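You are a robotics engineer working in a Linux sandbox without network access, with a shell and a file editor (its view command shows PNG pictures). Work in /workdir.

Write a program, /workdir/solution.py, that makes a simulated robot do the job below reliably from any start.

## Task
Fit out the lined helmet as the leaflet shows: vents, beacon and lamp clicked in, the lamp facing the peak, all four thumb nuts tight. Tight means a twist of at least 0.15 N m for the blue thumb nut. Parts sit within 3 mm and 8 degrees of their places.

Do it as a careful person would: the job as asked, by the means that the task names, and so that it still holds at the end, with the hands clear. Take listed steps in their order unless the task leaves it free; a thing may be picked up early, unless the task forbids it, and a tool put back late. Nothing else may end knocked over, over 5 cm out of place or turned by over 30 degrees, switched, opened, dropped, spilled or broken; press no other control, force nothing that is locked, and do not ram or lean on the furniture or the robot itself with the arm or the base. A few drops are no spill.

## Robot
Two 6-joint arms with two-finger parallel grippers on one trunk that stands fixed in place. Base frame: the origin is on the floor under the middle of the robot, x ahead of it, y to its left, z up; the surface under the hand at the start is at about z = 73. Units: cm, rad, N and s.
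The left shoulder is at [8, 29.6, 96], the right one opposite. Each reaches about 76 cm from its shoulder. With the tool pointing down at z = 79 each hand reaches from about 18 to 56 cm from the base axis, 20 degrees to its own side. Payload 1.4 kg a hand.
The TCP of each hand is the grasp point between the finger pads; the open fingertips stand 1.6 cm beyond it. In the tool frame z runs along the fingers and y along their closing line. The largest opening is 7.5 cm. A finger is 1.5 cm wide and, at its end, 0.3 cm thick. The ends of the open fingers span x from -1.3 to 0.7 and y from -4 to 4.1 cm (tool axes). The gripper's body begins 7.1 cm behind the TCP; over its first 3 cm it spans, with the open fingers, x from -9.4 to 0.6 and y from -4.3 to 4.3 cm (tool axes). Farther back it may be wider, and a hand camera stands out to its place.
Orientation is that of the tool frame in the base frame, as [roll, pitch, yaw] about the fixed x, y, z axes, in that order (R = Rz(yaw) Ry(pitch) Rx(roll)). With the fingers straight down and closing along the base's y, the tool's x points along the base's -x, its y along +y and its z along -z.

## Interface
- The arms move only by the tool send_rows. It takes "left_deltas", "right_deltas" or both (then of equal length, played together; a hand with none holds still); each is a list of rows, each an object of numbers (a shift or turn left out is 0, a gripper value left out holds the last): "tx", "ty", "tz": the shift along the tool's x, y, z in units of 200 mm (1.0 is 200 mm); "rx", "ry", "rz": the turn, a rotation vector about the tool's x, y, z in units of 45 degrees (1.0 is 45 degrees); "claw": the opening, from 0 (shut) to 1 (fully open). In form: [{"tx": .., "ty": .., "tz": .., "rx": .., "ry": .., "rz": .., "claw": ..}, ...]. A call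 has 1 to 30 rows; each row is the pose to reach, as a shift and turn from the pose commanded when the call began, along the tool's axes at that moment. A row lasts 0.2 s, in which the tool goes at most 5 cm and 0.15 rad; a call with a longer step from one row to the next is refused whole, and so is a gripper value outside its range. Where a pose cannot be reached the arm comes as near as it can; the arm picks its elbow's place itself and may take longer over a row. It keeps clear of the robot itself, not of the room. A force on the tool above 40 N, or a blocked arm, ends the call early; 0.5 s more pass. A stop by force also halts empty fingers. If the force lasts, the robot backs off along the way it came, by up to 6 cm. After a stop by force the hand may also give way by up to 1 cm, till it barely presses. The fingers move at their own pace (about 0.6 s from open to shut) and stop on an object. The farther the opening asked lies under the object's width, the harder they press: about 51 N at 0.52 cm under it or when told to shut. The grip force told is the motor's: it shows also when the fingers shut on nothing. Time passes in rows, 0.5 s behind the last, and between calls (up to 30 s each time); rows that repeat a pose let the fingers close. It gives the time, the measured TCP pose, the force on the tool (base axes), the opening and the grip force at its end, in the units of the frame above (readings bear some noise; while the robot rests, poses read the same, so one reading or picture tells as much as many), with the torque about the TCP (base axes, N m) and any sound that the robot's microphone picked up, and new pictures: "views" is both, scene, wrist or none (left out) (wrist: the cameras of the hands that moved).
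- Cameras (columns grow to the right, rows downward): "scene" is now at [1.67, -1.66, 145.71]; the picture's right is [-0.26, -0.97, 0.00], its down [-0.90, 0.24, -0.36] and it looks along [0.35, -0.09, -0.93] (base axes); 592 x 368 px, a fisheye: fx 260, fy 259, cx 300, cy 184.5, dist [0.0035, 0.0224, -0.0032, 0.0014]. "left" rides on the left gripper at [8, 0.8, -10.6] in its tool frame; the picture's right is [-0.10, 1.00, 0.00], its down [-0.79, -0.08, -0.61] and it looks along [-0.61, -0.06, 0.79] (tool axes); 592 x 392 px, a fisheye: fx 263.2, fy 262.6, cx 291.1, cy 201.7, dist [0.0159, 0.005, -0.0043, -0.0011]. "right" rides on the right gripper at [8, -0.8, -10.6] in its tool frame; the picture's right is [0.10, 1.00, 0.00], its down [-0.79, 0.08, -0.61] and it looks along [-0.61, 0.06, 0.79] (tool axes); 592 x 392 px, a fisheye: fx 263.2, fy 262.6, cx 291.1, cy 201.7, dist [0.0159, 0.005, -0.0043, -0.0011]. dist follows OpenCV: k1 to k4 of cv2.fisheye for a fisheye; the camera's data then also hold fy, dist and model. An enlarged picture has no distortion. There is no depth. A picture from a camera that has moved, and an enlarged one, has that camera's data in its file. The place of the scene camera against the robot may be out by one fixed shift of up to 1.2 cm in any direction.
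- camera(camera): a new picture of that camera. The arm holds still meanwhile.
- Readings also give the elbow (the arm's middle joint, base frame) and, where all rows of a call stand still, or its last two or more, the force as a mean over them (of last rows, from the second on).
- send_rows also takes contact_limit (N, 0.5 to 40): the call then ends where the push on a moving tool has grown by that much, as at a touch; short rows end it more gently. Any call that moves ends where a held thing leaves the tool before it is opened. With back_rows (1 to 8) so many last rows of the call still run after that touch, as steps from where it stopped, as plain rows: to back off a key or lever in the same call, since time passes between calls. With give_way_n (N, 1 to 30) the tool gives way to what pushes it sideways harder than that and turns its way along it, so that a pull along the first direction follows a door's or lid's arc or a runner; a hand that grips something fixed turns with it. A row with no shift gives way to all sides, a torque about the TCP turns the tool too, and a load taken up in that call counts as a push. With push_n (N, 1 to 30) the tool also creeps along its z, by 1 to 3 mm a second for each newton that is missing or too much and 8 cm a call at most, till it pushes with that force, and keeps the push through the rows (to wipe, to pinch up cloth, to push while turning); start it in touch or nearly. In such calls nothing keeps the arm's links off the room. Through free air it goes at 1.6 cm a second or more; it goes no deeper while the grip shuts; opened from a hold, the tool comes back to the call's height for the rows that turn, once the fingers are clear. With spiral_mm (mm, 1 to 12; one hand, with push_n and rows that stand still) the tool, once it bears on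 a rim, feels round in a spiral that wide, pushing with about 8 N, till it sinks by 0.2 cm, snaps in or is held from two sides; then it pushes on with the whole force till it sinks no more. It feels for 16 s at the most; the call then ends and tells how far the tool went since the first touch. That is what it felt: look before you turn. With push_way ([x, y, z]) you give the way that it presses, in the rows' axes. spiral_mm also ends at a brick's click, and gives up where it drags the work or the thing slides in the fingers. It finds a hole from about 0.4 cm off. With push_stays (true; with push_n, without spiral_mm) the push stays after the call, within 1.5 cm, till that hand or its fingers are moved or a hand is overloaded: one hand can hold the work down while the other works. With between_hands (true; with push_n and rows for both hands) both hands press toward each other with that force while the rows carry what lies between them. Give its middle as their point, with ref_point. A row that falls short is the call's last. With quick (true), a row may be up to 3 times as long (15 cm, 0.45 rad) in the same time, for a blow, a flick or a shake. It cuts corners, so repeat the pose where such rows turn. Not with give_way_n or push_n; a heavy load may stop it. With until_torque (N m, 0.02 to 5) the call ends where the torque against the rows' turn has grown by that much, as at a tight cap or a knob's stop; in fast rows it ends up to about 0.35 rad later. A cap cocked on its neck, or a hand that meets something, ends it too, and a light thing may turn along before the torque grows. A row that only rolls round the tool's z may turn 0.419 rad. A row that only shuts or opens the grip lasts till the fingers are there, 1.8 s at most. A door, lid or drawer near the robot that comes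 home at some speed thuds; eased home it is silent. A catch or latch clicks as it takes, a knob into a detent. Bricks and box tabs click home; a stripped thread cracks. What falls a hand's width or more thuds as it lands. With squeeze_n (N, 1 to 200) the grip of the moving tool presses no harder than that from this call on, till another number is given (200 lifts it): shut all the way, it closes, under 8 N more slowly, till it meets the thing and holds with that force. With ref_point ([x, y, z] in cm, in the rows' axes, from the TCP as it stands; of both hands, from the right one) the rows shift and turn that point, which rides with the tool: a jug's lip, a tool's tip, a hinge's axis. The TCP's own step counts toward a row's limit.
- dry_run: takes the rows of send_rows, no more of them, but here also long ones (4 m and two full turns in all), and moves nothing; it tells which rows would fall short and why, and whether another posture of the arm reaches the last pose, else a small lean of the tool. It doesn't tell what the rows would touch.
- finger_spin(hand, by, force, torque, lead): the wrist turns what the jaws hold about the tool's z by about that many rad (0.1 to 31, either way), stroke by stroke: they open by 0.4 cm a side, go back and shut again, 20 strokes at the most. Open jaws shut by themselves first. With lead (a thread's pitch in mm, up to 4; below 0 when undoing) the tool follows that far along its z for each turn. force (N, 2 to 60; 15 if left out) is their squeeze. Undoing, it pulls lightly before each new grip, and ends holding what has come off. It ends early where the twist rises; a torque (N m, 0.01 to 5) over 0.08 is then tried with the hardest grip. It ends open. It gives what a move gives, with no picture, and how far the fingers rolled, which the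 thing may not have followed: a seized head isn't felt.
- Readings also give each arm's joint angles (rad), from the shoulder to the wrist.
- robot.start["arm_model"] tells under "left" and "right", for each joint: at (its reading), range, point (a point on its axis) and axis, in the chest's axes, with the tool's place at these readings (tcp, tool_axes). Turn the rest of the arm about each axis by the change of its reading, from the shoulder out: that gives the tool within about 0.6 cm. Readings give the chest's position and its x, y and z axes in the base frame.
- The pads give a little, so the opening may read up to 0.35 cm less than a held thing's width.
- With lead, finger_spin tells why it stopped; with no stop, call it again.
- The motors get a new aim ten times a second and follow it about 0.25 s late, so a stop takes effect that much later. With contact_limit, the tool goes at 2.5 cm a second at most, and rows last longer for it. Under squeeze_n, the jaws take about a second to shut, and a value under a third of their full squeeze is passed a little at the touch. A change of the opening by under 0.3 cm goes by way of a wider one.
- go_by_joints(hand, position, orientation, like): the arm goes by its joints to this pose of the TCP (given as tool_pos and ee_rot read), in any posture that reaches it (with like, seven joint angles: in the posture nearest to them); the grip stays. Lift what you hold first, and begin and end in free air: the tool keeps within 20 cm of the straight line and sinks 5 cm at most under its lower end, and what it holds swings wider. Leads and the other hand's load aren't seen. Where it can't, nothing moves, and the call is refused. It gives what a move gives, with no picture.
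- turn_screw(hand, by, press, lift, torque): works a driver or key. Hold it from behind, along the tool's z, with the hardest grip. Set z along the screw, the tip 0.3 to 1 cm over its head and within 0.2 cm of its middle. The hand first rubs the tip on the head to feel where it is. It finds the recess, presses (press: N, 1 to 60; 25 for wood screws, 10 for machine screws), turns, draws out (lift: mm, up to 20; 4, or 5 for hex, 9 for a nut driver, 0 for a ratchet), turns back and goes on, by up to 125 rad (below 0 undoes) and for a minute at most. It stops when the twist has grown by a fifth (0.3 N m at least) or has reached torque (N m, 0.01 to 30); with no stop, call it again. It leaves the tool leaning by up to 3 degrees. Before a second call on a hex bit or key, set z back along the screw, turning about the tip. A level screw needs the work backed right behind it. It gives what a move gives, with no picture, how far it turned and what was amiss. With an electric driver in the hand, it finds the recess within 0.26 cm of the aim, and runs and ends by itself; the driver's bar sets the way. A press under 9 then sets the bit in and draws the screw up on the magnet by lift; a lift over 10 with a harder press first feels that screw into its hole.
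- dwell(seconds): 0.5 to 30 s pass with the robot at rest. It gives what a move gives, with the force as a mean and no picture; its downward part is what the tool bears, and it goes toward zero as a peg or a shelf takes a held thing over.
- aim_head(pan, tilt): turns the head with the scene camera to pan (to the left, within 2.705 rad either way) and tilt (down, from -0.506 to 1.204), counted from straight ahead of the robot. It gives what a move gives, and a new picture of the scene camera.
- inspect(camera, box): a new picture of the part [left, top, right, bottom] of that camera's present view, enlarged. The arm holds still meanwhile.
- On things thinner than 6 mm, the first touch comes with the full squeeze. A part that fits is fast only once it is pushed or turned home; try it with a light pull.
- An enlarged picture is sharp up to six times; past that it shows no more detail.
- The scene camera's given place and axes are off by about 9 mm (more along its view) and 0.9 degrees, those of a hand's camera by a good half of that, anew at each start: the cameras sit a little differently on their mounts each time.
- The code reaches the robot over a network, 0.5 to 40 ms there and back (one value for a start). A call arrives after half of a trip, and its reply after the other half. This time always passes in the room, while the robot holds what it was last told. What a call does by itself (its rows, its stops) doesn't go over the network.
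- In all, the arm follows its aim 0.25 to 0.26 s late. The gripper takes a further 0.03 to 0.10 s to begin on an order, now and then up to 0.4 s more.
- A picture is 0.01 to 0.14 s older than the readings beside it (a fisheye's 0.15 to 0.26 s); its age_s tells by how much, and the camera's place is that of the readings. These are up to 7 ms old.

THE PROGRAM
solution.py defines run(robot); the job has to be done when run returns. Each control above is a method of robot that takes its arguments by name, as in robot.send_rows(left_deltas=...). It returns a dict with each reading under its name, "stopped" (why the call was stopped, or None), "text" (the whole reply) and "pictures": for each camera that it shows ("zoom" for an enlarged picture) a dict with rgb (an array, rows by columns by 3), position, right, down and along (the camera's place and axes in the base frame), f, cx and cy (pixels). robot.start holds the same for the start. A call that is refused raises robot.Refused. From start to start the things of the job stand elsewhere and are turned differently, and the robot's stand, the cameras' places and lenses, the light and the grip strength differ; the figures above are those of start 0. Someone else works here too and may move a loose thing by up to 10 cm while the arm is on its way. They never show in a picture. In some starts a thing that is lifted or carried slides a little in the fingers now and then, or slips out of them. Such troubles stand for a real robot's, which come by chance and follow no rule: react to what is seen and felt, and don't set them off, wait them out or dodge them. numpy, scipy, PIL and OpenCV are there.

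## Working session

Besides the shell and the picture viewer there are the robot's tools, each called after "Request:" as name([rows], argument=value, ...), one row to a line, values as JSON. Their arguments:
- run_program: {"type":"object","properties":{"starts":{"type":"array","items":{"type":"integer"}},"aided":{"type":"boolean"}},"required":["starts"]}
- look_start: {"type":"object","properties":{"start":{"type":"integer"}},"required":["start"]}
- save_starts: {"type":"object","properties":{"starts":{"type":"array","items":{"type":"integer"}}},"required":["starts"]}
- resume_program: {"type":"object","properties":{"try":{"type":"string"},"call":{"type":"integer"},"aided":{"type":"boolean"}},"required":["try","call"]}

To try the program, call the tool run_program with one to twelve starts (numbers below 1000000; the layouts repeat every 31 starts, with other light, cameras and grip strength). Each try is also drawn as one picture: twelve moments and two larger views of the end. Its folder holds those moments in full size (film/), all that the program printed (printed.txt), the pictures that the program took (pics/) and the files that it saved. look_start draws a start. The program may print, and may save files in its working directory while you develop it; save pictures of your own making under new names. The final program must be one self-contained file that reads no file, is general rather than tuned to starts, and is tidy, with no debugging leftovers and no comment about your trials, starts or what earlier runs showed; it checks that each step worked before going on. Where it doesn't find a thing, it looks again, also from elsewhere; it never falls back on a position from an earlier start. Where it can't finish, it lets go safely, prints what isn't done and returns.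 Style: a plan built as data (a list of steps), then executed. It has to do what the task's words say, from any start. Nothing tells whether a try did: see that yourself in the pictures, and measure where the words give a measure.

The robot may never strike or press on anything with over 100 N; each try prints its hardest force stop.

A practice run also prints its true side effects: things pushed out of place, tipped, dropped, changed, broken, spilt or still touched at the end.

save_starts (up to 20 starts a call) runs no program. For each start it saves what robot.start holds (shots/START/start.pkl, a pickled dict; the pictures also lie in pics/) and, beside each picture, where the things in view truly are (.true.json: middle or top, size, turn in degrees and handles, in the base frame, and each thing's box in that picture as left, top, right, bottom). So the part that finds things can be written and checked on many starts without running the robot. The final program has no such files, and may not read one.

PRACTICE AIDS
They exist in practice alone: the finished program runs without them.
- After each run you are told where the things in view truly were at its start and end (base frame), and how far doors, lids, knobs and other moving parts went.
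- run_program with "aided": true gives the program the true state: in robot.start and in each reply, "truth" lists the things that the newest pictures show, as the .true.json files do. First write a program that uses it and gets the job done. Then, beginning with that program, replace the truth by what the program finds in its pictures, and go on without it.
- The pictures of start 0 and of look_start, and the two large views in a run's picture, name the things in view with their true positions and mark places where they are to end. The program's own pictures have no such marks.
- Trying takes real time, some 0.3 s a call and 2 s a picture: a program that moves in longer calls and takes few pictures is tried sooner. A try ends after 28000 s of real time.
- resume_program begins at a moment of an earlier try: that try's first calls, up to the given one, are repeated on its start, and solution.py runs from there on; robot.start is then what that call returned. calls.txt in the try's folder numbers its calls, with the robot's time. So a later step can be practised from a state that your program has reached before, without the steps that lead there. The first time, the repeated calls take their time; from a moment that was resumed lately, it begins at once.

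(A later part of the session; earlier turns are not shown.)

```bash
cd /workdir; cat src/e_arm.py src/f_bench.py
```

```text
# ---------------------------------------------------------------------------- the arms

UPPER_ARM, FOREARM, CRANK, WRIST_LINK = 26.4, 25.226, 0.2405, 7.4
WRIST_TO_TOOL = np.array([4.4, 0, 16.64])
LIMITS = np.array([(-2.583, 3.019), (-1.536, 2.059), (CRANK + 0.12, 3.054), (-1.536, 1.536), (0.035, 3.107),
                   (-2.059, 2.059)])
PARKED = np.array([0, -0.55, 1.75, 1.3, np.pi / 2, 0])
AT_WORK = np.array([0.3, 0.5, 2.3, 0.6, 1.5, 0.3])
FRICTION_LAG = np.array([3, 6, 5, 4, 4, 3]) * 1e-3
STIFFNESS = np.array([80, 80, 80, 10, 10, 10])
WIDE_OPEN = 7.5
PAD = np.array([0, 0, 1.05])
MOUNTS = {"left": pose((7.95, 0.78, -10.64), rot((-0.4967, -0.5478, 1.6012))),
          "right": pose((7.95, -0.78, -10.64), rot((-0.5333, -0.4842, 1.4148)))}
SHELF = box((-20, 16), (-46, 46), (77.6, 85.8))
TRUNK = [SHELF, lathe(None, (6, 80), (9, 155)),
         *(lathe(None, (6.3, 80), (6.3, 100), at=(6, y, 0)) for y in (30, -30))]

# Sections of a finger: z, least x, greatest x, thickness.
FINGER = [(1.6, -0.45, 0.55, 0.33), (0.8, -1.15, 0.63, 0.5), (0, -1.85, 0.7, 0.7), (-1, -2.9, 0.7, 1),
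          (-2.2, -4.5, 0.7, 1.5), (-3.4, -6.1, 0.7, 2.05), (-4.7, -9.2, 0.7, 2.6)]
FINGER_POINTS = np.array([(x, y, z) for z, low, high, thickness in FINGER
                          for x in np.linspace(low, high, 3) for y in (0, thickness)])
FINGER_SOLIDS = [Solid(None, FINGER_POINTS[part] * (1, side, 1) + (0.05, 0, 0.05))
                 for side in (1, -1) for part in (slice(24), slice(18, None))]
PALM = box((-9.4, 0.7), (-4.6, 4.6), (-10, -4.7))
# Balls round the rest of the hand: x, y, z, radius.
HAND_BALLS = np.array([(8.7, 0, -11.9, 2.2), (5, 0, -12.2, 1.3), (2, 0, -12.2, 1.3), (-7.5, 0, -10, 2.2),
                       (-4.4, 0, -10.5, 3.5), (-4.4, 0, -13.5, 3.4),
                       *product((-9, -4.5, 0.1), (-3.8, 0, 3.8), [-7.7], [0.75])])


def fingers(tool, opening):
    spread = [solid.moved(pose(Y * np.sign(solid.points[:, 1].sum()) * opening / 2)) for solid in FINGER_SOLIDS]
    return moved([*spread, PALM], tool)


def hand_balls(opening):
    """Middles, in the tool's axes, and radii of the balls that stand for the hand."""
    finger = FINGER_POINTS + np.multiply.outer(opening, Y / 2)[..., None, :]
    body = np.broadcast_to(HAND_BALLS[:, :3], finger.shape[:-2] + (len(HAND_BALLS), 3))
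    return (np.concatenate([finger, finger * (1, -1, 1), body], -2),
            np.r_[np.zeros(2 * len(FINGER_POINTS)), HAND_BALLS[:, 3]])


def link_slopes(q):
    """The angles of upper arm, forearm and wrist link from the upright."""
    return q[..., 1], q[..., 1] + q[..., 2] - CRANK, q[..., 1:4].sum(-1)


def connect(ends, free_part):
    """Grows trees of joint angles from two ends till they meet, and gives the shortened way, if any.

    It needs to be told how far a straight move gets.
    """
    start, goal = ends
    if free_part(start, goal) is goal:
        return [goal]
    trees = [[start]], [[goal]]
    for count in range(300):
        near = trees[count % 2][RANDOM.integers(len(trees[0]))][-1]
        onward = RANDOM.uniform(0, 0.5, 2) @ (np.array([ends[1 - count % 2], PARKED]) - near)
        target = near + onward * (count % 6 < 4) + RANDOM.normal(0, 0.1 + count / 1500, 6)
        target = np.clip(target, LIMITS[:, 0] + 0.15, LIMITS[:, 1] - 0.15)
        for tree in trees:
            branch = min(tree, key=lambda way: norm(way[-1] - target))
            tree.append(branch + [free_part(branch[-1], target)])
        if trees[0][-1][-1] is trees[1][-1][-1]:
            rest, way = trees[0][-1][1:] + trees[1][-1][-2::-1], [start]
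            while rest:
                far = next(k for k in reversed(range(len(rest))) if not k or free_part(way[-1], rest[k]) is rest[k])
                way, rest = way + [rest[far]], rest[far + 1:]
            return way[1:]
    return []


class Arm:
    """One arm: where it truly is for given joint readings, and how it is moved."""

    def __init__(self, robot, name):
        self.robot, self.name, self.side = robot, name, 1 if name == "right" else -1
        self.shoulder = np.array([6, -30 * self.side, 96])
        self.lens = robot.start["pictures"][name]
        self.stand, self.mount = np.eye(4), MOUNTS[name]
        self.offsets, self.sag = np.zeros(6), np.zeros(4)
        self.load = self.taken_at = self.calibration = None
        self.heard, self.pops, self.shunned = "", [], []
        self.note(robot.start)
        self.aim, self.is_anchored = self.joints, False

    def note(self, reply):
        joints, sound = np.delete(reply[self.name + "_joint angles"], 2), reply["text"].partition("heard")[2]
        if "pop" in sound:
            self.pops.append(self.tool_at(np.linspace(self.joints, joints, 20))[:, :3, 3])
        self.joints, self.heard = joints, self.heard + sound
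        self.opening, self.is_gripping = reply[self.name + "_width"], reply[self.name + "_finger_force"] > 4
        self.wrench = np.r_[reply[self.name + "_ft_force"], reply[self.name + "_torque"]]
        return reply

    @contextmanager
    def trying(self, tool):
        """Keeps a pose of the tool in mind as one to shun if the work there goes wrong."""
        self.shunned.append(tool)
        yield
        self.shunned.pop()

    def holding(self, load):
        """This arm with another load, for planning."""
        other = copy.copy(self)
        other.load = load
        return other

    def hand(self, tool, opening):
        """The fingers and their load as solids that hide things."""
        return fingers(tool, opening) + ([self.load.hull.moved(tool)] if self.load else [])

    # Kinematics. The ideal arm is the one that the robot's readings and rows speak of.

    def ideal(self, q):
        """The tool's pose in the base frame, and points along the arm."""
        swing, slopes = rot(self.side * q[..., :1] * Z), link_slopes(q)
        out = swing[..., 0]
        points = [self.shoulder + 2 * out]
        for length, slope in zip((UPPER_ARM, FOREARM, WRIST_LINK), slopes):
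            points.append(points[-1] + length * (np.sin(slope)[..., None] * out + np.cos(slope)[..., None] * Z))
        _, elbow, bend, wrist = points
        link = swing @ rot(slopes[2][..., None] * Y)
        turn = link @ rot(self.side * (q[..., 4:5] - np.pi / 2) * X) @ rot(self.side * q[..., 5:] * Z)
        along = [*np.linspace(elbow, bend, 5), wrist, wrist - 6.5 * link[..., 0]]
        return pose(wrist + turn @ WRIST_TO_TOOL, turn), np.stack(along, -2)

    def flex(self, q):
        """By how much the true joint angles differ from the readings."""
        upper, fore, link = map(np.sin, link_slopes(q))
        loads = np.stack([upper + 0.6 * fore + 0.3 * link, fore + 0.4 * link, link, np.cos(q[..., 4])], -1)
        return self.offsets + (loads * self.sag) @ np.eye(6)[1:5]

    def tool_at(self, q):
        return self.stand @ self.ideal(q + self.flex(q))[0]

    @property
    def tool(self):
        return self.tool_at(self.joints)

    @property
    def camera(self):
        return self.tool @ self.mount

    @property
    def base(self):
        """Where the robot's trunk stands, going by a hand that is truly about where it is read."""
        return shifted(self.stand, (self.tool_at(AT_WORK) - self.stand @ self.ideal(AT_WORK)[0])[:3, 3])

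    def solve(self, tool):
        """The joint readings that bring the tool to a pose, and how far they keep from limits and full stretch."""
        tool = inv(self.stand) @ tool
        x, y, z = np.moveaxis(carry(tool, -WRIST_TO_TOOL) - self.shoulder, -1, 0)
        swing = np.arctan2(y, x)
        turn = rot(-swing[..., None] * Z) @ tool[..., :3, :3]
        slope = np.arctan2(turn[..., 0, 2], turn[..., 2, 2]) % (2 * np.pi)
        out, up = np.hypot(x, y) - 2 - WRIST_LINK * np.sin(slope), z - WRIST_LINK * np.cos(slope)
        stretch = (out ** 2 + up ** 2 - UPPER_ARM ** 2 - FOREARM ** 2) / (2 * UPPER_ARM * FOREARM)
        bend = np.arccos(np.clip(stretch, -1, 1))
        lean = np.arctan2(out, up) - np.arctan2(FOREARM * np.sin(bend), UPPER_ARM + FOREARM * np.cos(bend))
        q = np.stack([self.side * swing, lean, bend + CRANK, slope - lean - bend - CRANK,
                      np.pi / 2 - self.side * np.arcsin(np.clip(turn[..., 1, 2], -1, 1)),
                      self.side * np.arctan2(turn[..., 1, 0], turn[..., 1, 1])], -1)
        q = q - self.flex(q - self.flex(q))
        slack = np.minimum(q - LIMITS[:, 0], LIMITS[:, 1] - q).min(-1)
        return q, np.minimum(slack, (UPPER_ARM + FOREARM - 0.1 - np.hypot(out, up)) / 12)

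    def balls(self, q, opening):
        """Middles, in the base frame, and radii of the balls that stand for the ideal arm and its load."""
        tool, links = self.ideal(q)
        points, radii = hand_balls(opening)
        if self.load:
            held = carry(self.load.frame, self.load.kind.samples)
            points, radii = np.r_[points, held], np.r_[radii, np.zeros(len(held))]
        return np.concatenate([carry(tool, points), links], -2), np.r_[radii, [4.8] * links.shape[-2]]

    def room(self, q, opening, obstacles, enough=4.0, caution=1):
        """How far the fingers and their load keep from trunk and obstacles; for the rest, divided by caution."""
        points, radii = self.balls(q + self.flex(q), opening)
        gaps = np.minimum(clearances(obstacles, carry(self.stand, points), radii, enough * caution),
                          clearances(TRUNK, *self.balls(q, opening), enough * caution))
        return (gaps / np.where(radii > 0, caution, 1)).min(-1)

    def body(self, q):
        """The forearm and the hand as one obstacle."""
        tool, links = self.ideal(q)
        points = carry(self.stand, np.r_[links, carry(tool, np.r_[HAND_BALLS[:, :3], [(0, 0, 0)]])])
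        return Solid(None, np.concatenate([points + corner for corner in product((-3.5, 3.5), repeat=3)]))

    def motions(self, q):
        """How fast each joint shifts (in metres) and turns the place between the pads."""
        pads = self.tool_at(q + 1e-4 * np.eye(7, 6, -1)) @ pose(PAD)
        return np.array([step_between(pads[0], pad) for pad in pads[1:]]) * np.repeat([1e2, 1e4], 3)

    def strides(self, start, end):
        """The length of a move of the joints, in rows at a brisk pace."""
        tools = self.ideal(np.linspace(start, end, 7))[0]
        turns = rotvec(tools[1:, :3, :3] @ np.swapaxes(tools[:-1, :3, :3], 1, 2))
        return 6 * max(norm(np.diff(tools[:, :3, 3], axis=0), axis=1).max() / 3.5, norm(turns, axis=1).max() / 0.12,
                       np.abs(end - start).max() / 0.8)

    def route(self, goal, opening, obstacles):
        """Joint angles to pass on a free way to a goal. The way leaves more room away from its ends."""
        ends = np.array([self.joints, goal])
        places, tight = self.tool_at(ends)[:, :3, 3], self.room(ends, opening, obstacles)

        def free_part(start, end):
            shares = np.sin(np.linspace(0, np.pi / 2, int(5 * self.strides(start, end)) + 5)) ** 2
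            way = start + np.outer(shares, end - start)
            gone = norm(self.tool_at(way)[:, None, :3, 3] - places, axis=2)
            wanted = (np.minimum(0.7 * care * tight, tight - 0.1) + 0.12 * care * gone).min(1)
            blocked = np.flatnonzero(self.room(way, opening, obstacles) < np.minimum(wanted, 3 * care))
            return way[blocked[0] * 3 // 4] if len(blocked) else end

        for care in (1, 0.6, 0.35):
            way = connect(ends, free_part)
            if way:
                return way
        raise Trouble(f"no free way for the {self.name} arm")

    # Moves.

    def send(self, path, opening=None, **options):
        """Plays joint angles as rows, with more rows between them where they are far apart."""
        path = [q for start, end in zip([self.aim, *path], path)
                for q in np.linspace(start, end, int(self.strides(start, end) / 1.22) + 2)[1:]]
        for first in range(0, len(path), 30):
            part = np.array(path[first:first + 30])
            rows = []
            for step in inv(self.ideal(self.aim)[0]) @ self.ideal(part)[0]:
                numbers = np.r_[step[:3, 3] / 20, rotvec(step[:3, :3]) / (45 * DEG)].tolist()
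                rows.append(dict(zip(("tx", "ty", "tz", "rx", "ry", "rz"), numbers)))
                if opening is not None:
                    rows[-1]["claw"] = float(np.clip(opening / WIDE_OPEN, 0, 1))
            reply = self.note(self.robot.send_rows(**{self.name + "_deltas": rows}, **options))
            if reply["stopped"] or "out of reach" in reply["text"]:
                self.aim, self.is_anchored = self.joints, False
                raise Trouble(f"the {self.name} arm was stopped: {reply['stopped'] or 'out of reach'}")
            self.aim = part[-1]

    def anchor(self):
        """Makes the robot's commanded pose a known one, for it may drift from the sum of the rows. In free air only."""
        tool, self.is_anchored = self.ideal(self.aim)[0], True
        with suppress(self.robot.Refused):
            self.note(self.robot.go_by_joints(hand=self.name, position=tool[:3, 3].tolist(),
                                              orientation=Rotation.from_matrix(tool[:3, :3]).as_euler("xyz").tolist(),
                                              like=np.insert(self.aim, 2, 0).tolist()))

    def travel(self, goal, obstacles, opening=None):
        """Goes to joint angles round the obstacles, with a soft start and a soft end."""
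        if not self.is_anchored:
            self.anchor()
        way = np.array([self.aim, *self.route(goal, max(self.opening, opening or 0), obstacles)])
        marks = np.cumsum([0] + [self.strides(start, end) + 1e-6 for start, end in zip(way, way[1:])])
        count = int(marks[-1]) + 4
        pace = np.minimum(np.minimum(np.arange(1, count + 1) / 3, np.arange(count, 0, -1) / 4), 1)
        gone = np.cumsum(pace) / pace.sum() * marks[-1]
        self.send(np.stack([np.interp(gone, marks, angles) for angles in way.T], 1), opening)

    def go(self, tool, obstacles, opening=None):
        """Travels to a pose of the tool and comes to rest there."""
        goal, slack = self.solve(tool)
        if slack < 0.015:
            raise Trouble(f"out of the {self.name} arm's reach")
        self.travel(goal, obstacles, opening)
        self.rest()

    def follow(self, tools, opening=None, press=0):
        """Leads the tool through poses, pressing down with some force.

        Each joint is aimed ahead by what it gives under that force and by what its friction holds it back.
        """
        path, slack = self.solve(np.array(tools))
        if slack.min() < 0.015:
            raise Trouble(f"out of the {self.name} arm's reach")
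        aims, place, lag = [], self.joints, np.zeros(6)
        press -= self.load.kind.weight if self.load else 0
        for q in path:
            moving = np.abs(q - place) > 0.0008
            lag = np.where(moving, np.sign(q - place) * FRICTION_LAG, lag)
            place = np.where(moving, q, place)
< truncated lines 286-416 >
...ounds for solid in SURFACES)], 0)


def over_floors(eye, ray, height):
    """The points of a ray that are at some height over the bench or over the helmet's crown."""
    points = []
    for low, high in (solid.bounds for solid in FLOORS):
        point = eye + ray * (high[2] + height - eye[2]) / min(ray[2], -0.05)
        if ((point > low) & (point < high))[:2].all() and floor_under(point + 0.6 * circle(4)).min() <= high[2]:
            points.append(point)
    return [point for point in points if point[2] < eye[2]]


def grounded(kind, frame, eye):
    """The pose of a part on the bench, slid along the line of sight till it touches."""
    way = unit(eye - frame[:3, 3])
    for _ in range(3):
        gap = clearances(SURFACES, carry(frame, kind.points), 0).min()
        frame = shifted(frame, -way * gap * (gap < 3))
    return frame


def likely_turns(patch, turns, count):
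    """Those turns of a part whose outlines match best, no two of them alike, with their scores."""
    chosen = []
    for score, turn in sorted(((patch.match(turn)[0], turn) for turn in turns), key=lambda entry: -entry[0]):
        if len(chosen) < count and all(patch.kind.difference(turn, other) > 25 * DEG for _, other in chosen):
            chosen.append((score, turn))
    return chosen


def locate(kind, picture, point, search, blockers, expected=np.eye(3)):
    """Finds how a loose part lies near a point. In doubt it is taken to be tilted as expected."""
    patch, blockers = Patch(picture, kind, point, search, blockers), [*blockers, *SURFACES[1:]]
    guesses = [(*guess, 0.012) for guess in [(0.9, expected), *likely_turns(patch, kind.resting, 8)]]
    guesses += [(*guess, 0.15) for turns in kind.leaning for guess in likely_turns(patch, turns, 1)]
    enough, results = max(guess[0] for guess in guesses[1:]) - 0.12, []

    def weigh(middle, turn, play):
        fit = fit_edges(moved(kind.shape, pose(-kind.middle)), pose(middle, turn), picture,
                        (2, 2, 0.4, play, play, 0.3), blockers=blockers,
                        reaches=(0.12 * kind.radius + 0.1, 0.25, 0.15, 0.1, 0.05))
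        frame = fit.frame @ pose(-kind.middle)
        score = patch.match(frame[:3, :3])[0]
        unsteady = ramp(norm(rotvec(kind.topple(frame[:3, :3]))), 2 * DEG, 8 * DEG)
        is_propped = np.ptp(floor_under(middle + kind.radius * circle(8)).clip(0)) > 0
        is_expected = frame[:3, 2] @ expected[:, 2] > 0.9
        merit = (fit.support + 0.15 * np.log(1 + fit.support * fit.edges) + 2 * score + 0.1 * is_expected
                 + likeness(moved(kind.shape, frame), picture, blockers) - unsteady * (0.08 if is_propped else 0.2))
        support = fit.support * ramp(fit.edges, 0, 10 * kind.radius) * ramp(score, 0.4, 0.7)
        results.append((merit, Fit(frame, support, fit.edges)))
        return max(results, key=lambda result: result[0])[1]

    for _, turn, play in (guess for guess in guesses if guess[0] > enough):
        turn, _, ray = patch.climb(turn, [Z])
        height = carry(kind.lying(turn, np.zeros(3)), kind.middle)[2]
        middles = [middle for middle in over_floors(picture.eye, ray, height) if abs(middle[2] - point[2]) < 5]
        for middle in middles or [picture.eye + patch.range * ray]:
            best = weigh(middle, turn, play)
    return weigh(carry(best.frame, kind.middle), best.frame[:3, :3], 0.15)


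def spots(picture, kind, blockers):
    """Points where a picture shows enough of a part's colour, the largest first."""
    shade = tone(cv2.GaussianBlur(picture.rgb, (0, 0), 1.2), kind.colour)
    level = 0.5
    if kind.colour == "white":
        board = product(np.linspace(*BOARD_X, 8), np.linspace(*BOARD_Y, 20), [BOARD_TOP])
        pixels = picture.project(np.array(list(board)))
        columns, rows = pixels[picture.shows(pixels)].astype(int).T
        level = np.percentile(shade[rows, columns] if len(rows) > 20 else shade, 60) + 0.6
    mask = cv2.morphologyEx((shade > level).astype(np.uint8), cv2.MORPH_CLOSE, np.ones((5, 5), np.uint8))
    thickness, found = cv2.distanceTransform(np.pad(mask, 1), cv2.DIST_L2, 5)[1:-1, 1:-1].copy(), []
    for _ in range(150):
        _, thickest, _, pixel = cv2.minMaxLoc(thickness)
        if thickest < 2:
            break
        ray = picture.rays(np.array(pixel))
        free, blot = first_hits(blockers, picture.eye, ray[None])[1][0], 1.5 * thickest + 3
        for point in over_floors(picture.eye, ray, 1.2):
            scale = picture.scale(point)
            blot = max(blot, min(kind.radius, 3) * scale)
            in_view = free > norm(point - picture.eye) + (1 if point[2] < SOCKET_HEIGHT else -2)
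            if in_view and min(0.16 * kind.radius, 1) < thickest / scale < 1.3 * kind.radius:
                found.append(point)
        cv2.circle(thickness, pixel, int(blot), 0, -1)
    return found


class Bench:
    """What is known of the workplace: where the robot stands, what lies about and what is fitted."""

    def __init__(self, robot):
        self.robot = robot
        self.arms = [Arm(robot, "left"), Arm(robot, "right")]
        self.helmet, self.leaflet = np.eye(4), None
        self.loose, self.fitted = [], []
        self.overview = self.stand = None
        self.misses = 0

    def lying_about(self, kind):
        return [thing for thing in self.loose if thing.kind is kind]

    def fitted_at(self, seat):
        return next((thing for thing in self.fitted if norm((thing.frame - seat.frame)[:3, 3]) < 0.7), None)

    @contextmanager
    def without(self, thing):
        """Leaves a fitted part out of account for a while."""
        self.fitted.remove(thing)
        try:
            yield
        finally:
            self.fitted.append(thing)

    def tall_things(self, but=None):
        shape = HELMET + [solid for thing in self.fitted if thing is not but for solid in thing.shape]
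        return moved([solid for solid in shape if not solid.is_mark], self.helmet) + [self.leaflet]

    def screens(self, arm=None, tool=None, opening=WIDE_OPEN):
        """What may hide things from the scene camera, or from a hand's camera now or with the tool at a pose."""
        if arm is None:
            return [*self.tall_things(), SHELF.moved(self.stand)]
        hand = arm.hand(arm.tool, arm.opening) if tool is None else arm.hand(tool, opening)
        return [*self.tall_things(), SHELF.moved(arm.base), *hand]

    def others(self, thing):
        return [other.hull for other in self.loose if other is not thing]

    def obstacles(self, arm, but=None, parked=False):
        others = [other.body(PARKED if parked else other.joints) for other in self.arms if other.name != arm.name]
        loose = [solid for thing in self.loose if thing is not but for solid in thing.shape]
        return SURFACES + PEGS + WALLS + self.tall_things(but) + others + loose

    def park(self, but=None):
        for arm in self.arms:
            if arm is not but and np.abs(arm.joints - PARKED).max() > 0.05:
                arm.travel(PARKED, self.obstacles(arm) if self.leaflet else [])

    def look(self, points, least=45):
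        """An enlarged picture from the scene camera."""
        return zoom(self.robot, "scene", self.overview, points, least)

    def find_helmet(self):
        """Finds the board, the helmet on it and the leaflet, and so sets up the bench frame."""
        corners = np.array([(x, y, BOARD_TOP) for x, y in zip(np.repeat(BOARD_X, 2), (*BOARD_Y, *BOARD_Y[::-1]))])
        for pan, tilt in ((0, 1.05), (0.15, 0.95), (-0.15, 1.15), (0.4, 0.9), (-0.4, 0.9)):
            data = self.robot.aim_head(pan=pan, tilt=tilt)["pictures"]["scene"]
            self.robot.dwell(seconds=0.5)
            data = self.robot.camera(camera="scene")["pictures"]["scene"]
            view = self.overview = Picture(data, camera_pose(data))
            board, _ = seek_sheet(view, tone(view.rgb, "green"), corners, pose((47, 0, 73)), (8, 8, 0.5, 0, 0, 0.1))
            fit = seek_helmet(self.look(carry(board, CROWN + 11 * circle(8))), board, (0.6, 0.6, 0.6, 0.01, 0.01, 0.02))
            if fit.support > 0.6:
                break
        else:
            raise Trouble("the helmet is not to be seen")
        view.frame = inv(fit.frame) @ view.frame
        self.stand = pose(CROWN) @ inv(pose(carry(fit.frame, CROWN), levelled(fit.frame)[:3, :3]))
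        for arm in self.arms:
            arm.stand = self.stand
        white = tone(view.rgb, "white")
        white = ramp(white, *np.percentile(white, (50, 97)))
        self.leaflet = LEAFLET.moved(seek_sheet(view, white, LEAFLET_FACE, pose((32, -26, 0)), (5, 6, 0, 0, 0, 0.2))[0])

    def track_helmet(self):
        """Finds the helmet anew, for it has some play between its pegs, and notes which parts are still on it."""
        picture = self.look(CROWN + 11 * circle(8))
        fit = refind_helmet(picture, self.helmet, self.fitted, (0.3, 0.3, 0.02, 0.001, 0.001, 0.03))
        if fit.support < 0.3:
            raise Trouble("the helmet is not seen in its place")
        self.helmet = levelled(fit.frame)
        for thing in [thing for thing in self.fitted if thing.kind.colour != "white"]:
            if is_gone(Thing(thing.kind, fit.frame @ thing.frame), picture, self.tall_things(thing), 0.5):
                self.fitted.remove(thing)

    def heed_pops(self):
        """Counts those clicked parts as loose again that a hand was nearest to when a pop was heard."""
        for arm in self.arms:
            while arm.pops:
                way = carry(inv(self.helmet), arm.pops.pop())
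                gaps = {thing: norm(way - thing.middle, axis=1).min() for thing in self.fitted
                        if thing.kind in (VENT, BEACON, LAMP)}
                for thing, gap in gaps.items():
                    thing.is_fast &= gap > min(gaps.values()) + 1.5

    def missing(self, kind):
        held = [arm.load for arm in self.arms if arm.load]
        return KIT[kind] - sum(thing.kind is kind for thing in self.loose + self.fitted + held)

    def survey(self, regions, arm=None):
        """Brings the list of loose parts up to date, by the scene camera or by a hand's."""
        look, blockers = (arm or self).look, self.screens(arm)
        pictures = [look(region) for region in regions]
        self.loose = [thing for thing in self.loose if not any(is_gone(thing, view, blockers) for view in pictures)]
        placed = [Thing(thing.kind, self.helmet @ thing.frame) for thing in self.fitted]
        for kind in filter(self.missing, KIT):
            found = []
            for point in (point for picture in pictures for point in spots(picture, kind, blockers)):
                sure = [thing for support, thing in found if support > 0.7]
                known = [thing for thing in self.loose + placed + sure if thing.kind.colour == kind.colour]
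                if len(sure) < self.missing(kind) and not any(thing.touches(point) for thing in known):
                    close = look(ball(point, 1.6 * kind.radius))
                    fit = locate(kind, close, point, 0.7 * kind.radius, blockers)
                    frame = grounded(kind, fit.frame, close.eye)
                    found.append((fit.support, Thing(kind, frame, arm is None and fit.support > 0.7)))
            for support, thing in sorted(found, key=lambda entry: -entry[0]):
                apart = [other.middle - thing.middle for other in self.loose + placed if other.kind is kind]
                is_new = all(norm(np.cross(way, unit(thing.middle - close.eye))) > 0.7 * kind.radius for way in apart)
                is_on_bench = floor_under(thing.middle + 2 * (support < 0.7) * circle(4)).min() >= 0
                if support > 0.45 and is_new and is_on_bench and self.missing(kind):
                    self.loose.append(thing)


def in_sight(picture, thing, blockers):
    rim = thing.middle + min(0.7 * thing.kind.radius, 1.3) * circle(6)
    return visible(picture, np.r_[rim, rim + Z], blockers).all()


def is_gone(thing, picture, blockers, least=0.75):
    """Whether a picture shows the place of a part without it."""
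    return (in_sight(picture, thing, blockers)
            and Patch(picture, thing.kind, thing.middle, 0.5, blockers).match(thing.frame[:3, :3])[0] < least)


def look_round(bench):
    """Takes in the bench from the head."""
    bench.park()
    if bench.leaflet is None:
        bench.find_helmet()
    else:
        bench.track_helmet()
    bench.survey([list(product((-22, 30), (y - 24, y + 24), [0])) for y in (-38, -2, 34)])


def visible(picture, points, blockers):
    ways = points - picture.eye
    is_free = first_hits(blockers, picture.eye, unit(ways))[1] > norm(ways, axis=1)
    return is_free & picture.shows(picture.project(points), 15)


def search(bench, kinds=KIT):
    """Looks for missing parts from the head, then with the hands where the head cannot see, then everywhere."""
    look_round(bench)
    points = np.array(list(product(np.arange(TABLE_X[0] + 1, 34, 2), np.arange(-55, 56, 2), [0.5])))
    points = points[clearances([HELMET[0], bench.leaflet], points + Z, 0) > 0.7]
    hidden = ~visible(bench.overview, points, bench.screens())
    for unseen in (points[hidden], points[::5]):
        for _ in range(6):
            if not any(map(bench.missing, kinds)):
                return
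            if not len(unseen):
                break
            target = max(unseen, key=lambda point: (norm(unseen - point, axis=1) < 10).sum())
            near, views = norm(unseen - target, axis=1) < 18, []
            for arm in bench.arms:
                for q in viewpoints(arm, target, bench.obstacles(arm, parked=True), (22, 42), 3)[0][:150]:
                    tool = arm.tool_at(q)
                    seen = near & visible(Picture(arm.lens, tool @ arm.mount), unseen, bench.screens(arm, tool))
                    views.append((seen.sum(), arm, q, seen))
            count, arm, q, seen = max(views, key=lambda view: view[0], default=(0, None, None, None))
            if count:
                bench.park(but=arm)
                arm.go(arm.tool_at(q), bench.obstacles(arm), WIDE_OPEN)
                bench.survey([(unseen[seen, None] + 3 * circle(4)).reshape(-1, 3)], arm)
            unseen = unseen[~(seen if count else near)]


def viewpoints(arm, target, obstacles, distances, room, count=3000):
    """Joint angles, chosen at random, at which the hand's camera looks at a point past the fingertips."""
    turns = (about(Z, RANDOM.uniform(0, 360, count)) @ about(Y, RANDOM.uniform(125, 215, count))
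             @ about(X, RANDOM.uniform(-45, 45, count)))
    sight = arm.mount[:3, :3] @ unit(np.array([0, -0.33, 1]))
    ahead = arm.mount[:3, 3] + np.outer(RANDOM.uniform(*distances, count), sight)
    tools = pose(target - np.einsum("nij,nj->ni", turns, ahead), turns)
    q, slack = arm.solve(tools)
    steep = -(turns @ sight)[:, 2]
    q, steep = q[slack > 0.15], steep[slack > 0.15]
    free = arm.room(q, WIDE_OPEN, obstacles, room + 1) > room
    return q[free], steep[free]
```

```bash
cd /workdir; sed -n 284,350p src/e_arm.py; sed -n 1,70p src/f_bench.py
```

```text
            lag = np.where(moving, np.sign(q - place) * FRICTION_LAG, lag)
            place = np.where(moving, q, place)
            give = -press * self.motions(q)[:, 2] / STIFFNESS
            aims.append(np.clip(q + lag + give, *(LIMITS + (0.005, -0.005)).T))
        self.send([*np.linspace(self.aim, aims[0], int(press / 3) + 2)[1:-1], *aims, aims[-1]], opening)

    def glide(self, goal, pace=0.6, opening=None, press=0):
        """Goes straight to a pose of the tool."""
        step = step_between(self.tool, goal)
        count = int(max(norm(step[:3]), 10 * norm(step[3:])) / pace) + 1
        self.follow(nudged(self.tool, np.outer(np.arange(1, count + 1) / count, step)), opening, press)

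    def back_off(self, way):
        """Goes as far along a way as the arm reaches."""
        tools = shifted(self.tool, np.outer(np.arange(1, 9) / 8, way))
        tools = tools[np.minimum.accumulate(self.solve(tools)[1]) > 0.02]
        if len(tools):
            self.follow(tools)
            self.rest()

    def inch(self, point, shift, joints):
        """Shifts a point of the hand a little with a few joints; friction holds the others just where they are."""
        steps = np.zeros(6)
        steps[joints] = np.linalg.lstsq(self.levers(point)[joints, :len(shift)].T, shift, rcond=0.1)[0]
        moving = np.abs(steps) > 0.0015
        lead = np.clip(np.sign(steps) * (self.aim - self.joints), FRICTION_LAG, 6 * FRICTION_LAG)
        aim = np.where(moving, self.joints + steps + np.sign(steps) * lead, self.aim)
        self.send([*np.linspace(self.aim, aim, 3 + int(np.abs(steps).max() / 0.01))[1:], aim])

    def levers(self, point):
        """How fast each joint moves a point of the hand."""
        tools = self.tool_at(self.joints + 1e-4 * np.eye(6))
        return (carry(tools @ inv(self.tool), point) - point) / 1e-4

    def is_held_back(self):
        return (np.abs(self.aim - self.joints) > 4 * FRICTION_LAG)[:3].any()

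    def twist(self):
        """The torque about the upright with which the held thing resists a clockwise turn."""
        return self.wrench[5]

    def rest(self):
        """Waits till the arm stands still."""
        for _ in range(5):
            before = self.joints
            self.note(self.robot.dwell(seconds=0.5))
            if np.abs(self.joints - before).max() < 0.004:
                break

    def grip(self, opening, squeeze=200):
        self.send([self.aim], opening, squeeze_n=squeeze)

    def look(self, points, least=50):
        """An enlarged picture from the hand's camera of the region that holds some points."""
        return zoom(self.robot, self.name, Picture(self.lens, self.camera), points, least)


def zoom(robot, camera, whole, points, least):
    pixels = np.clip(whole.project(np.array(points)), 0, whole.size)
    half = np.clip(np.ptp(pixels, axis=0).max() / 2 + 8, least, 150)
    middle = np.clip((pixels.min(0) + pixels.max(0)) / 2, half, whole.size - half)
    reply = robot.inspect(camera=camera, box=[int(edge) for edge in (*middle - half, *middle + half)])
    return Picture(reply["pictures"]["zoom"], whole.frame)


# ---------------------------------------------------------------------------- finding things

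def seek(picture, image, points, weights, guess, spread):
    """The pose near a guess at which weighted points gather the most of an image."""
    best = np.zeros((1, 6))
    for stage in range(9):
        count, width = (4000, 1) if stage < 3 else (2000, 0.9 * 0.68 ** stage)
        around = best[RANDOM.integers(len(best), size=count)] * (stage >= 3)
        steps = np.r_[best, around + RANDOM.normal(size=(count, 6)) * spread * width]
        pixels = picture.project(carry(nudged(guess, steps), points)).astype(np.float32)
        scores = cv2.remap(image.astype(np.float32), pixels, None, cv2.INTER_LINEAR) @ weights
        best = steps[np.argsort(-scores)[:120 - 13 * stage]]
    return nudged(guess, best[0]), scores.max() / weights[weights > 0].sum()


def seek_sheet(picture, image, corners, guess, spread):
    """Finds a rectangle that stands out in an image."""
    points, shares = [], np.linspace(0.1, 0.9, 6)[:, None]
    for start, end, onward in zip(corners, np.roll(corners, -1, 0), np.roll(corners, -2, 0)):
        points += [start + (end - start) * shares + unit(onward - end) * inset for inset in (0.6, -0.6, 3, -3)]
    return seek(picture, image, np.concatenate(points), np.tile(np.repeat([1, -1], 6), 8), guess, spread)


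def fit_helmet(picture, guess, fitted, spread, blockers=(), **options):
    """Fits the helmet with those of its parts that have no play. The spread holds for its crown."""
    parts = [solid.moved(thing.frame) for thing in fitted if thing.kind.is_round for solid in thing.kind.vivid]
    shape = moved(HELMET + parts, pose(-CROWN))
    blockers = [*blockers, *(thing.hull.moved(guess) for thing in fitted if not thing.kind.is_round)]
    fit = fit_edges(shape, guess @ pose(CROWN), picture, spread, blockers=blockers, **options)
    return Fit(fit.frame @ pose(-CROWN), fit.support, fit.edges)


def refind_helmet(picture, guess, fitted, spread, blockers=()):
    """Fits the helmet, from ever farther starts as long as the picture bears the fit out poorly."""
    best = fit_helmet(picture, guess, fitted, spread, blockers)
    for count in range(40):
        if best.support > 0.72 - 0.15 * (count > 6) or best.edges < 25:
            break
        step = RANDOM.normal(0, (0.3, 0.3, 0, 0, 0, 0.03)) * min(0.7 + count / 10, 2)
        other = fit_helmet(picture, nudged(guess, step), fitted, np.multiply(spread, (3, 3, 1, 1, 1, 4)), blockers)
        best = other if other.support > best.support + 0.08 else best
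    return best


def levelled(helmet):
    """The helmet's pose, set flat on the board."""
    return pose(carry(helmet, CROWN) * (1, 1, 0), rot(rotvec(helmet[:3, :3]) * Z))


def seek_helmet(picture, guess, spread, blockers=()):
    """Finds the bare helmet by the bright rings of its sockets."""
    grey = picture.rgb.min(2).astype(np.float32)
    ridges = np.clip(cv2.GaussianBlur(grey, (0, 0), 1.5) - cv2.GaussianBlur(grey, (0, 0), 4), -20, 30)
    points = np.concatenate([circle(12) * ring + (x, y, 0) for x, y, ring in SOCKETS])
    crown, _ = seek(picture, cv2.GaussianBlur(ridges, (0, 0), 1), points, np.ones(len(points)),
                    guess @ pose(CROWN), spread)
    return fit_helmet(picture, crown @ pose(-CROWN), [], [2] * 3 + [0.1] * 3, blockers, reaches=(0.2, 0.15, 0.1, 0.05))


def camera_pose(data):
    left, _, right = np.linalg.svd(np.array([data["right"], data["down"], data["along"]], float).T)
    return pose(data["position"], left @ right)


def floor_under(points):
    """The height of the table, the board or a holder under points; beside the table it is far down."""
    return np.max([np.where(((points > low) & (points < high))[..., :2].all(-1), high[2], -99)
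                   for low, high in (solid.bounds for solid in SURFACES)], 0)
```

```bash
cd /workdir; cat src/h_skills.py
```

```text
# ---------------------------------------------------------------------------- handling parts

def refit(thing, picture, spread, blockers, axes=np.eye(3), start=None):
    """Fits a part near its known pose. The spread holds for its middle."""
    middle, shape = pose(thing.kind.middle), thing.kind.vivid if thing.middle[2] > ON_HELMET else thing.kind.shape
    fit = fit_edges(moved(shape, inv(middle)), thing.frame @ middle, picture, spread, axes, blockers,
                    (0.15 + max(spread[:3]), 0.3, 0.2, 0.15, 0.1, 0.05), None if start is None else start @ middle)
    return Fit(fit.frame @ inv(middle), fit.support, fit.edges)


def settled(thing, frame):
    """A part's newly found pose, spun like its old one and laid flat where it nearly lies so."""
    kind = thing.kind
    turn = kind.like(frame[:3, :3], thing.frame[:3, :3])
    if norm(rotvec(kind.topple(turn))) < 5 * DEG:
        turn = kind.topple(turn) @ turn
    return pose(carry(frame, kind.middle), turn) @ pose(-kind.middle)


def widest(arm, tool, width, obstacles, most=AMPLE):
    """The widest opening that leaves the fingers room at a pose."""
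    openings = width + np.linspace(most, SNUG, 7)
    room = arm.room(np.tile(arm.solve(tool)[0], (7, 1)), openings, obstacles, 0.4)
    return openings[np.argmax(room >= np.minimum(room[-1], 0.4) - 0.03)]


def vantage(bench, arm, thing, tool, opening):
    """A roomy pose of the tool, as near to a given one as may be, from which the hand's camera sees a part.

    After looks that missed their part, it is sought farther off. The beacon's dome alone does not show how it lies.
    """
    shares = np.linspace(np.clip(0.25 * (bench.misses - 1), 0, 0.6), 1, 1200)[:, None]
    tools = nudged(tool, RANDOM.normal(shares * (0, 0, 8, 0, 0, 0), shares * np.repeat([5, 0.5], 3)))
    q, slack = arm.solve(tools)
    for other in tools[(slack > 0.04) & (arm.room(q, opening, bench.obstacles(arm), 1) > 0.8)]:
        view, blockers = Picture(arm.lens, other @ arm.mount), bench.screens(arm, other, opening) + bench.others(thing)
        is_end_on = thing.kind is BEACON and angle(view.eye - thing.middle, thing.frame[:3, 2]) < 35 * DEG
        if not is_end_on and in_sight(view, thing, blockers):
            return other
    return tool


def watch(bench, arm, thing, tool, opening=None):
    """Brings a hand near a pose and looks at a part from there. Gives the step to how it truly lies."""
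    bench.park(but=arm)
    arm.go(vantage(bench, arm, thing, tool, opening or arm.opening), bench.obstacles(arm), opening)
    arm.anchor()
    picture = arm.look(ball(thing.middle, thing.kind.radius + 1.5))
    fit = locate(thing.kind, picture, thing.middle, 1.5, bench.screens(arm) + bench.others(thing), thing.frame[:3, :3])
    bench.misses = bench.misses + 1 if fit.support < 0.45 else 0
    if bench.misses:
        bench.loose.remove(thing)
        known = list(bench.loose)
        bench.survey([ball(thing.middle, 13)], arm)
        for found in [other for other in bench.lying_about(thing.kind) if other not in known][:1]:
            bench.loose[bench.loose.index(found)], thing.frame, thing.is_exact = thing, found.frame, False
        return np.full(6, np.inf)
    seen = Thing(thing.kind, settled(thing, fit.frame))
    turn = thing.kind.difference(seen.frame[:3, :3], thing.frame[:3, :3])
    thing.is_exact &= norm(seen.middle - thing.middle) < 1 and turn < 6 * DEG
    if thing.is_exact and fit.support > 0.65:
        arm.calibration.learn([seen.middle], [thing.middle])
        seen.frame = settled(thing, arm.camera @ inv(picture.frame) @ fit.frame)
    before, thing.frame = thing.frame, grounded(thing.kind, seen.frame, arm.camera[:3, 3])
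    return step_between(before, thing.frame)


def shove(bench, thing, push, leeway):
    """Pushes a part, if it lies where it was thought to, and looks where it has gone."""
    arm, lift = push.arm, way_up(push.tool, push.way)
    arm.grip(0)
    step = watch(bench, arm, thing, shifted(push.tool, lift))
    if norm(step[:3]) < 0.3 + leeway and norm(step[3:]) < 20 * DEG:
        arm.go(shifted(push.tool, lift), bench.obstacles(arm))
        arm.glide(push.tool, pace=0.4)
        thing.frame, thing.is_exact = shifted(thing.frame, push.length * push.way), False
        arm.glide(shifted(push.tool, (push.length + RUN_UP) * push.way), pace=0.2)
        arm.back_off(-RUN_UP * push.way)
        arm.back_off(lift)
        watch(bench, arm, thing, arm.tool)


def approach(bench, transfer, leeway):
    """Brings a hand over a part and looks at it. Tells whether the grasp that was planned will do."""
    arm, thing, opening = transfer.arm, transfer.thing, transfer.width + AMPLE
    tool = thing.frame @ transfer.grasp
    lift = 4 * way_back(tool)
    step = watch(bench, arm, thing, shifted(tool, lift), opening)
    tool = thing.frame @ transfer.grasp
    q, slack = arm.solve(shifted(tool, np.outer([0, 0.5], lift)))
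    room = arm.room(q, transfer.width + SNUG, bench.obstacles(arm, but=thing), 0.5, caution=3)
    if norm(step[:3]) > 0.8 or norm(step[3:]) > 0.15 + leeway or slack.min() < 0.035 or room.min() < 0.05 - leeway / 3:
        return False
    if norm(step_between(arm.tool, shifted(tool, lift)) * np.repeat([1, 10], 3)) > 1.5:
        arm.go(shifted(tool, lift / 2), bench.obstacles(arm))
    return True


def sight_part(bench, arm, thing):
    """Where the hand's camera finds the part that the fingers are about to take, unless it is hidden.

    A picture tells little about how far off the part is, so that may change only slightly.
    """
    blockers, spread = bench.screens(arm) + bench.others(thing) + SURFACES[1:], np.array([0.3, 0.3, 0.1])
    for doubt, enough in ((1, 0.6), (3, 0.4)):
        picture = arm.look(ball(thing.middle, thing.kind.radius + 0.5))
        fit = refit(thing, picture, np.r_[spread * (1, 1, doubt), doubt * np.array([0.005, 0.005, 0.015])], blockers)
        if fit.edges >= 20 and fit.support > enough:
            frame, ray = settled(thing, fit.frame), unit(thing.middle - picture.eye)
            farther = (carry(frame, thing.kind.middle) - thing.middle) @ (ray / spread ** 2) / norm(ray / spread) ** 2
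            return shifted(frame, ray * (np.clip(farther, -0.2, 0.2) * ramp(fit.support, 0.6, 0.9) - farther))
        if fit.edges < 35:
            return thing.frame
        arm.rest()
    raise Trouble(f"the {thing.kind.name} is not where it was")


def take_hold(bench, arm, thing, grasp, width):
    """Steers the fingers round a part by sight and shuts them. Gives the part's pose in the tool."""
    kind, tool = thing.kind, thing.frame @ grasp
    opening = widest(arm, tool, width, bench.obstacles(arm))
    arm.glide(shifted(tool, 1.8 * way_back(tool)), opening=opening)
    for stage in range(4):
        frame = sight_part(bench, arm, thing)
        tool, thing.frame = frame @ grasp, grounded(kind, frame, arm.camera[:3, 3])
        gap = carry(tool, PAD) - carry(arm.tool, PAD)
        if stage == 0:
            arm.glide(shifted(tool, 0.05 * Z), pace=0.4)
        elif norm(gap) > 0.17 and stage < 3:
            arm.inch(carry(arm.tool, PAD), gap, [1, 3, 4])
        else:
            break
    arm.grip(0, squeeze=12)
    arm.grip(0)
    if abs(arm.opening + 0.15 - width) > 0.4:
        arm.grip(opening)
        raise Trouble(f"the fingers missed the {kind.name}")
    return shifted(inv(grasp), gap @ arm.tool[:3, :3] * (1, 0, 1))


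def pick(bench, transfer):
    arm, thing = transfer.arm, transfer.thing
    bench.loose.remove(thing)
    arm.load = Thing(thing.kind, take_hold(bench, arm, thing, transfer.grasp, transfer.width))
    arm.taken_at = thing.frame @ transfer.grasp
    arm.back_off(4 * way_back(arm.tool))
    check_load(bench, arm)


def let_go(bench, arm, way):
    arm.glide(arm.tool)
    arm.load = None
    arm.grip(arm.opening + 0.45)
    arm.grip(widest(arm, arm.tool, arm.opening - 0.3, bench.obstacles(arm)) + 0.1)
    arm.back_off(way)


def set_down(bench, arm, tool):
    """Puts the held part on the bench, with the tool as near to a pose as the bench lets it."""
    lowest = np.r_[carry(arm.load.frame, arm.load.kind.points), hand_balls(arm.opening)[0]]
    tool = shifted(tool, -Z * clearances(SURFACES, carry(tool, lowest), 0).min())
    arm.go(shifted(tool, 3.5 * way_back(tool)), bench.obstacles(arm))
    arm.glide(shifted(tool, 0.6 * Z))
    arm.glide(shifted(tool, -0.1 * Z), pace=0.2)
    thing = Thing(arm.load.kind, tool @ arm.load.frame)
    let_go(bench, arm, 4 * way_back(tool))
    bench.loose.append(thing)


def check_load(bench, arm):
    """Looks how the part sits in the fingers now, and tells whether it is made out.

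    A change counts only if it explains the picture clearly better.
    """
    kind, tool = arm.load.kind, arm.tool
    if arm.opening < 0.5:
        arm.load = None
        raise Trouble(f"the {kind.name} slipped out of the fingers")
    thing, blockers = Thing(kind, tool @ arm.load.frame), bench.screens(arm.holding(None))
    picture, spread = arm.look(ball(thing.middle, kind.radius + 0.5)), np.array([0.12, 0.05, 0.12, 0.01, 0.04, 0.01])
    fits = [(0, refit(thing, picture, spread / 1000, blockers, tool[:3, :3])),
            (0.05, refit(thing, picture, spread, blockers, tool[:3, :3]))]
    if fits[1][1].support < 0.75:
        patch = Patch(picture, kind, thing.middle, 1.5, blockers)
        for _, turn in likely_turns(patch, about(tool[:3, 1], range(-60, 61, 6)) @ thing.frame[:3, :3], 4):
            start = pose(picture.eye + patch.range * patch.match(turn)[1] - turn @ kind.middle, turn)
            fit = refit(thing, picture, (0.6, 0.1, 0.6, 0.06, 0.4, 0.06), blockers, tool[:3, :3], start)
            fits.append((0.17 if fit.support > 0.62 else 1, fit))
    fit = max(fits, key=lambda entry: entry[1].support - entry[0])[1]
    if fit.support > 0.4 and fit.edges > 25:
        arm.load.frame = inv(tool) @ fit.frame
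    return fit.support > 0.4


# ---------------------------------------------------------------------------- calibration

def fingertips(arm):
    """Where the hand's camera sees the fingertips: pairs of a point of the tool and a ray in the camera's axes."""
    pictures, openings = [], []
    arm.travel(PARKED - 0.55 * np.eye(6)[3], [])
    for opening in (WIDE_OPEN, 1.6, 4.4):
        arm.grip(opening)
        pictures.append(arm.look(carry(arm.tool, [(0.6, y, 1.6) for y in (-5.5, 5.5)])))
        openings.append(arm.opening)
    shades = np.array([cv2.GaussianBlur(picture.rgb.mean(2), (0, 0), 1) for picture in pictures])
    behind, pairs = shades.max(0), []
    for picture, shade, opening in zip(pictures, shades, openings):
        black = np.median(shade[shade < 0.75 * behind])
        mask = (shade < (behind + black) / 2) & (shade < 0.85 * behind)
        _, labels, stats, middles = cv2.connectedComponentsWithStats(mask.astype(np.uint8))
        largest = np.argsort(-stats[1:, cv2.CC_STAT_AREA])[:2] + 1
        for side, label in zip((-1, 1), sorted(largest, key=lambda label: middles[label, 0])):
            rows, columns = np.nonzero(labels == label)
            pixel = np.array([columns[rows < rows.min() + 2].mean(), rows.min() - 0.5])
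            pairs.append(((0.6, side * (opening / 2 + 0.18), 1.6), picture.rays(pixel) @ picture.frame[:3, :3]))
    return np.array(pairs)


class Calibration:
    """Learns the errors of an arm's readings and of its camera's mount from what that camera sees."""
    SPREAD = np.repeat([0.6, 0.012, 0.035, 1, 0.015, 0.003], [3, 3, 6, 3, 4, 2])

    def __init__(self, arm, stand):
        self.arm, self.stand, self.tips = arm, stand, fingertips(arm)
        self.errors, self.sights = np.zeros(len(self.SPREAD)), np.zeros((0, 12))
        self.learn([], [])

    def misfit(self, errors):
        arm, (joints, seen, true) = self.arm, np.split(self.sights, (6, 9), axis=1)
        arm.mount, arm.offsets, arm.sag = nudged(MOUNTS[arm.name], errors[:6]), errors[6:12], errors[15:19]
        arm.stand = nudged(np.eye(4), np.r_[errors[12:15], errors[19:], 0]) @ self.stand
        gaps = [errors / self.SPREAD / 2, (unit(carry(inv(arm.mount), self.tips[:, 0])) - self.tips[:, 1]) / 0.001]
        if len(joints):
            gaps.append((carry(arm.tool_at(joints) @ arm.mount, seen[:, None])[:, 0] - true) / 0.1)
        return np.concatenate(gaps, axis=None)

    def learn(self, seen, true):
        """Takes in that some points, as the camera now sees them, truly lie elsewhere."""
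        for point, place in zip(seen, true):
            self.sights = np.vstack([self.sights, np.r_[self.arm.joints, carry(inv(self.arm.camera), point), place]])
        self.errors = least_squares(self.misfit, self.errors, x_scale=self.SPREAD, loss="soft_l1").x
        self.misfit(self.errors)


def spread_out(points, count):
    """The numbers of some points that lie far apart, beginning with the one in the middle."""
    chosen = [norm(points - points.mean(0), axis=1).argmin()]
    while len(chosen) < min(count, len(points)):
        chosen.append(norm(points[:, None] - points[chosen], axis=2).min(1).argmax())
    return chosen


def calibrate(bench, name):
    """Shows a hand's camera its fingers, the helmet from several sides and parts all over the bench."""
    arm, views = next(arm for arm in bench.arms if arm.name == name), 0
    arm.calibration = Calibration(arm, bench.stand)
    choices, steep = viewpoints(arm, CROWN + 2 * Y, bench.obstacles(arm), (21, 30), 5, count=8000)
    choices = choices[steep > min(0.55, np.median(steep))]
    choices, marks = choices[spread_out(choices / (choices.std(0) + 0.05), 14)], CROWN + 18 * circle(3)
    for q in [choices[0], *sorted(choices[1:7], key=lambda q: q[5]), *choices[7:]]:
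        arm.travel(q, bench.obstacles(arm), WIDE_OPEN)
        arm.rest()
        picture, doubt = arm.look(CROWN + 2 * Y + 9.5 * circle(12)), 1 if views < 2 else 0.5
        fit = seek_helmet(picture, np.eye(4), np.repeat([1.3, 0.035], 3) * doubt, fingers(arm.tool, arm.opening))
        if fit.support > 0.55 and fit.edges > 120:
            arm.calibration.learn(carry(fit.frame, marks), marks)
            views += 1
        if views == 7:
            break
    if views < 4:
        raise Trouble(f"the {name} hand's camera does not make out the helmet")
    things = [thing for thing in bench.loose if thing.is_exact and arm.side * thing.middle[1] < 10]
    for number in spread_out(np.array([CROWN, *(thing.middle for thing in things)]), 5):
        if number:
            thing = things[number - 1]
            choices, steep = viewpoints(arm, thing.middle, bench.obstacles(arm), (17, 22), 2.5)
            if len(choices) and thing in bench.loose:
                watch(bench, arm, thing, arm.tool_at(choices[np.abs(steep - 0.75).argmin()]), WIDE_OPEN)
    bench.park()
```

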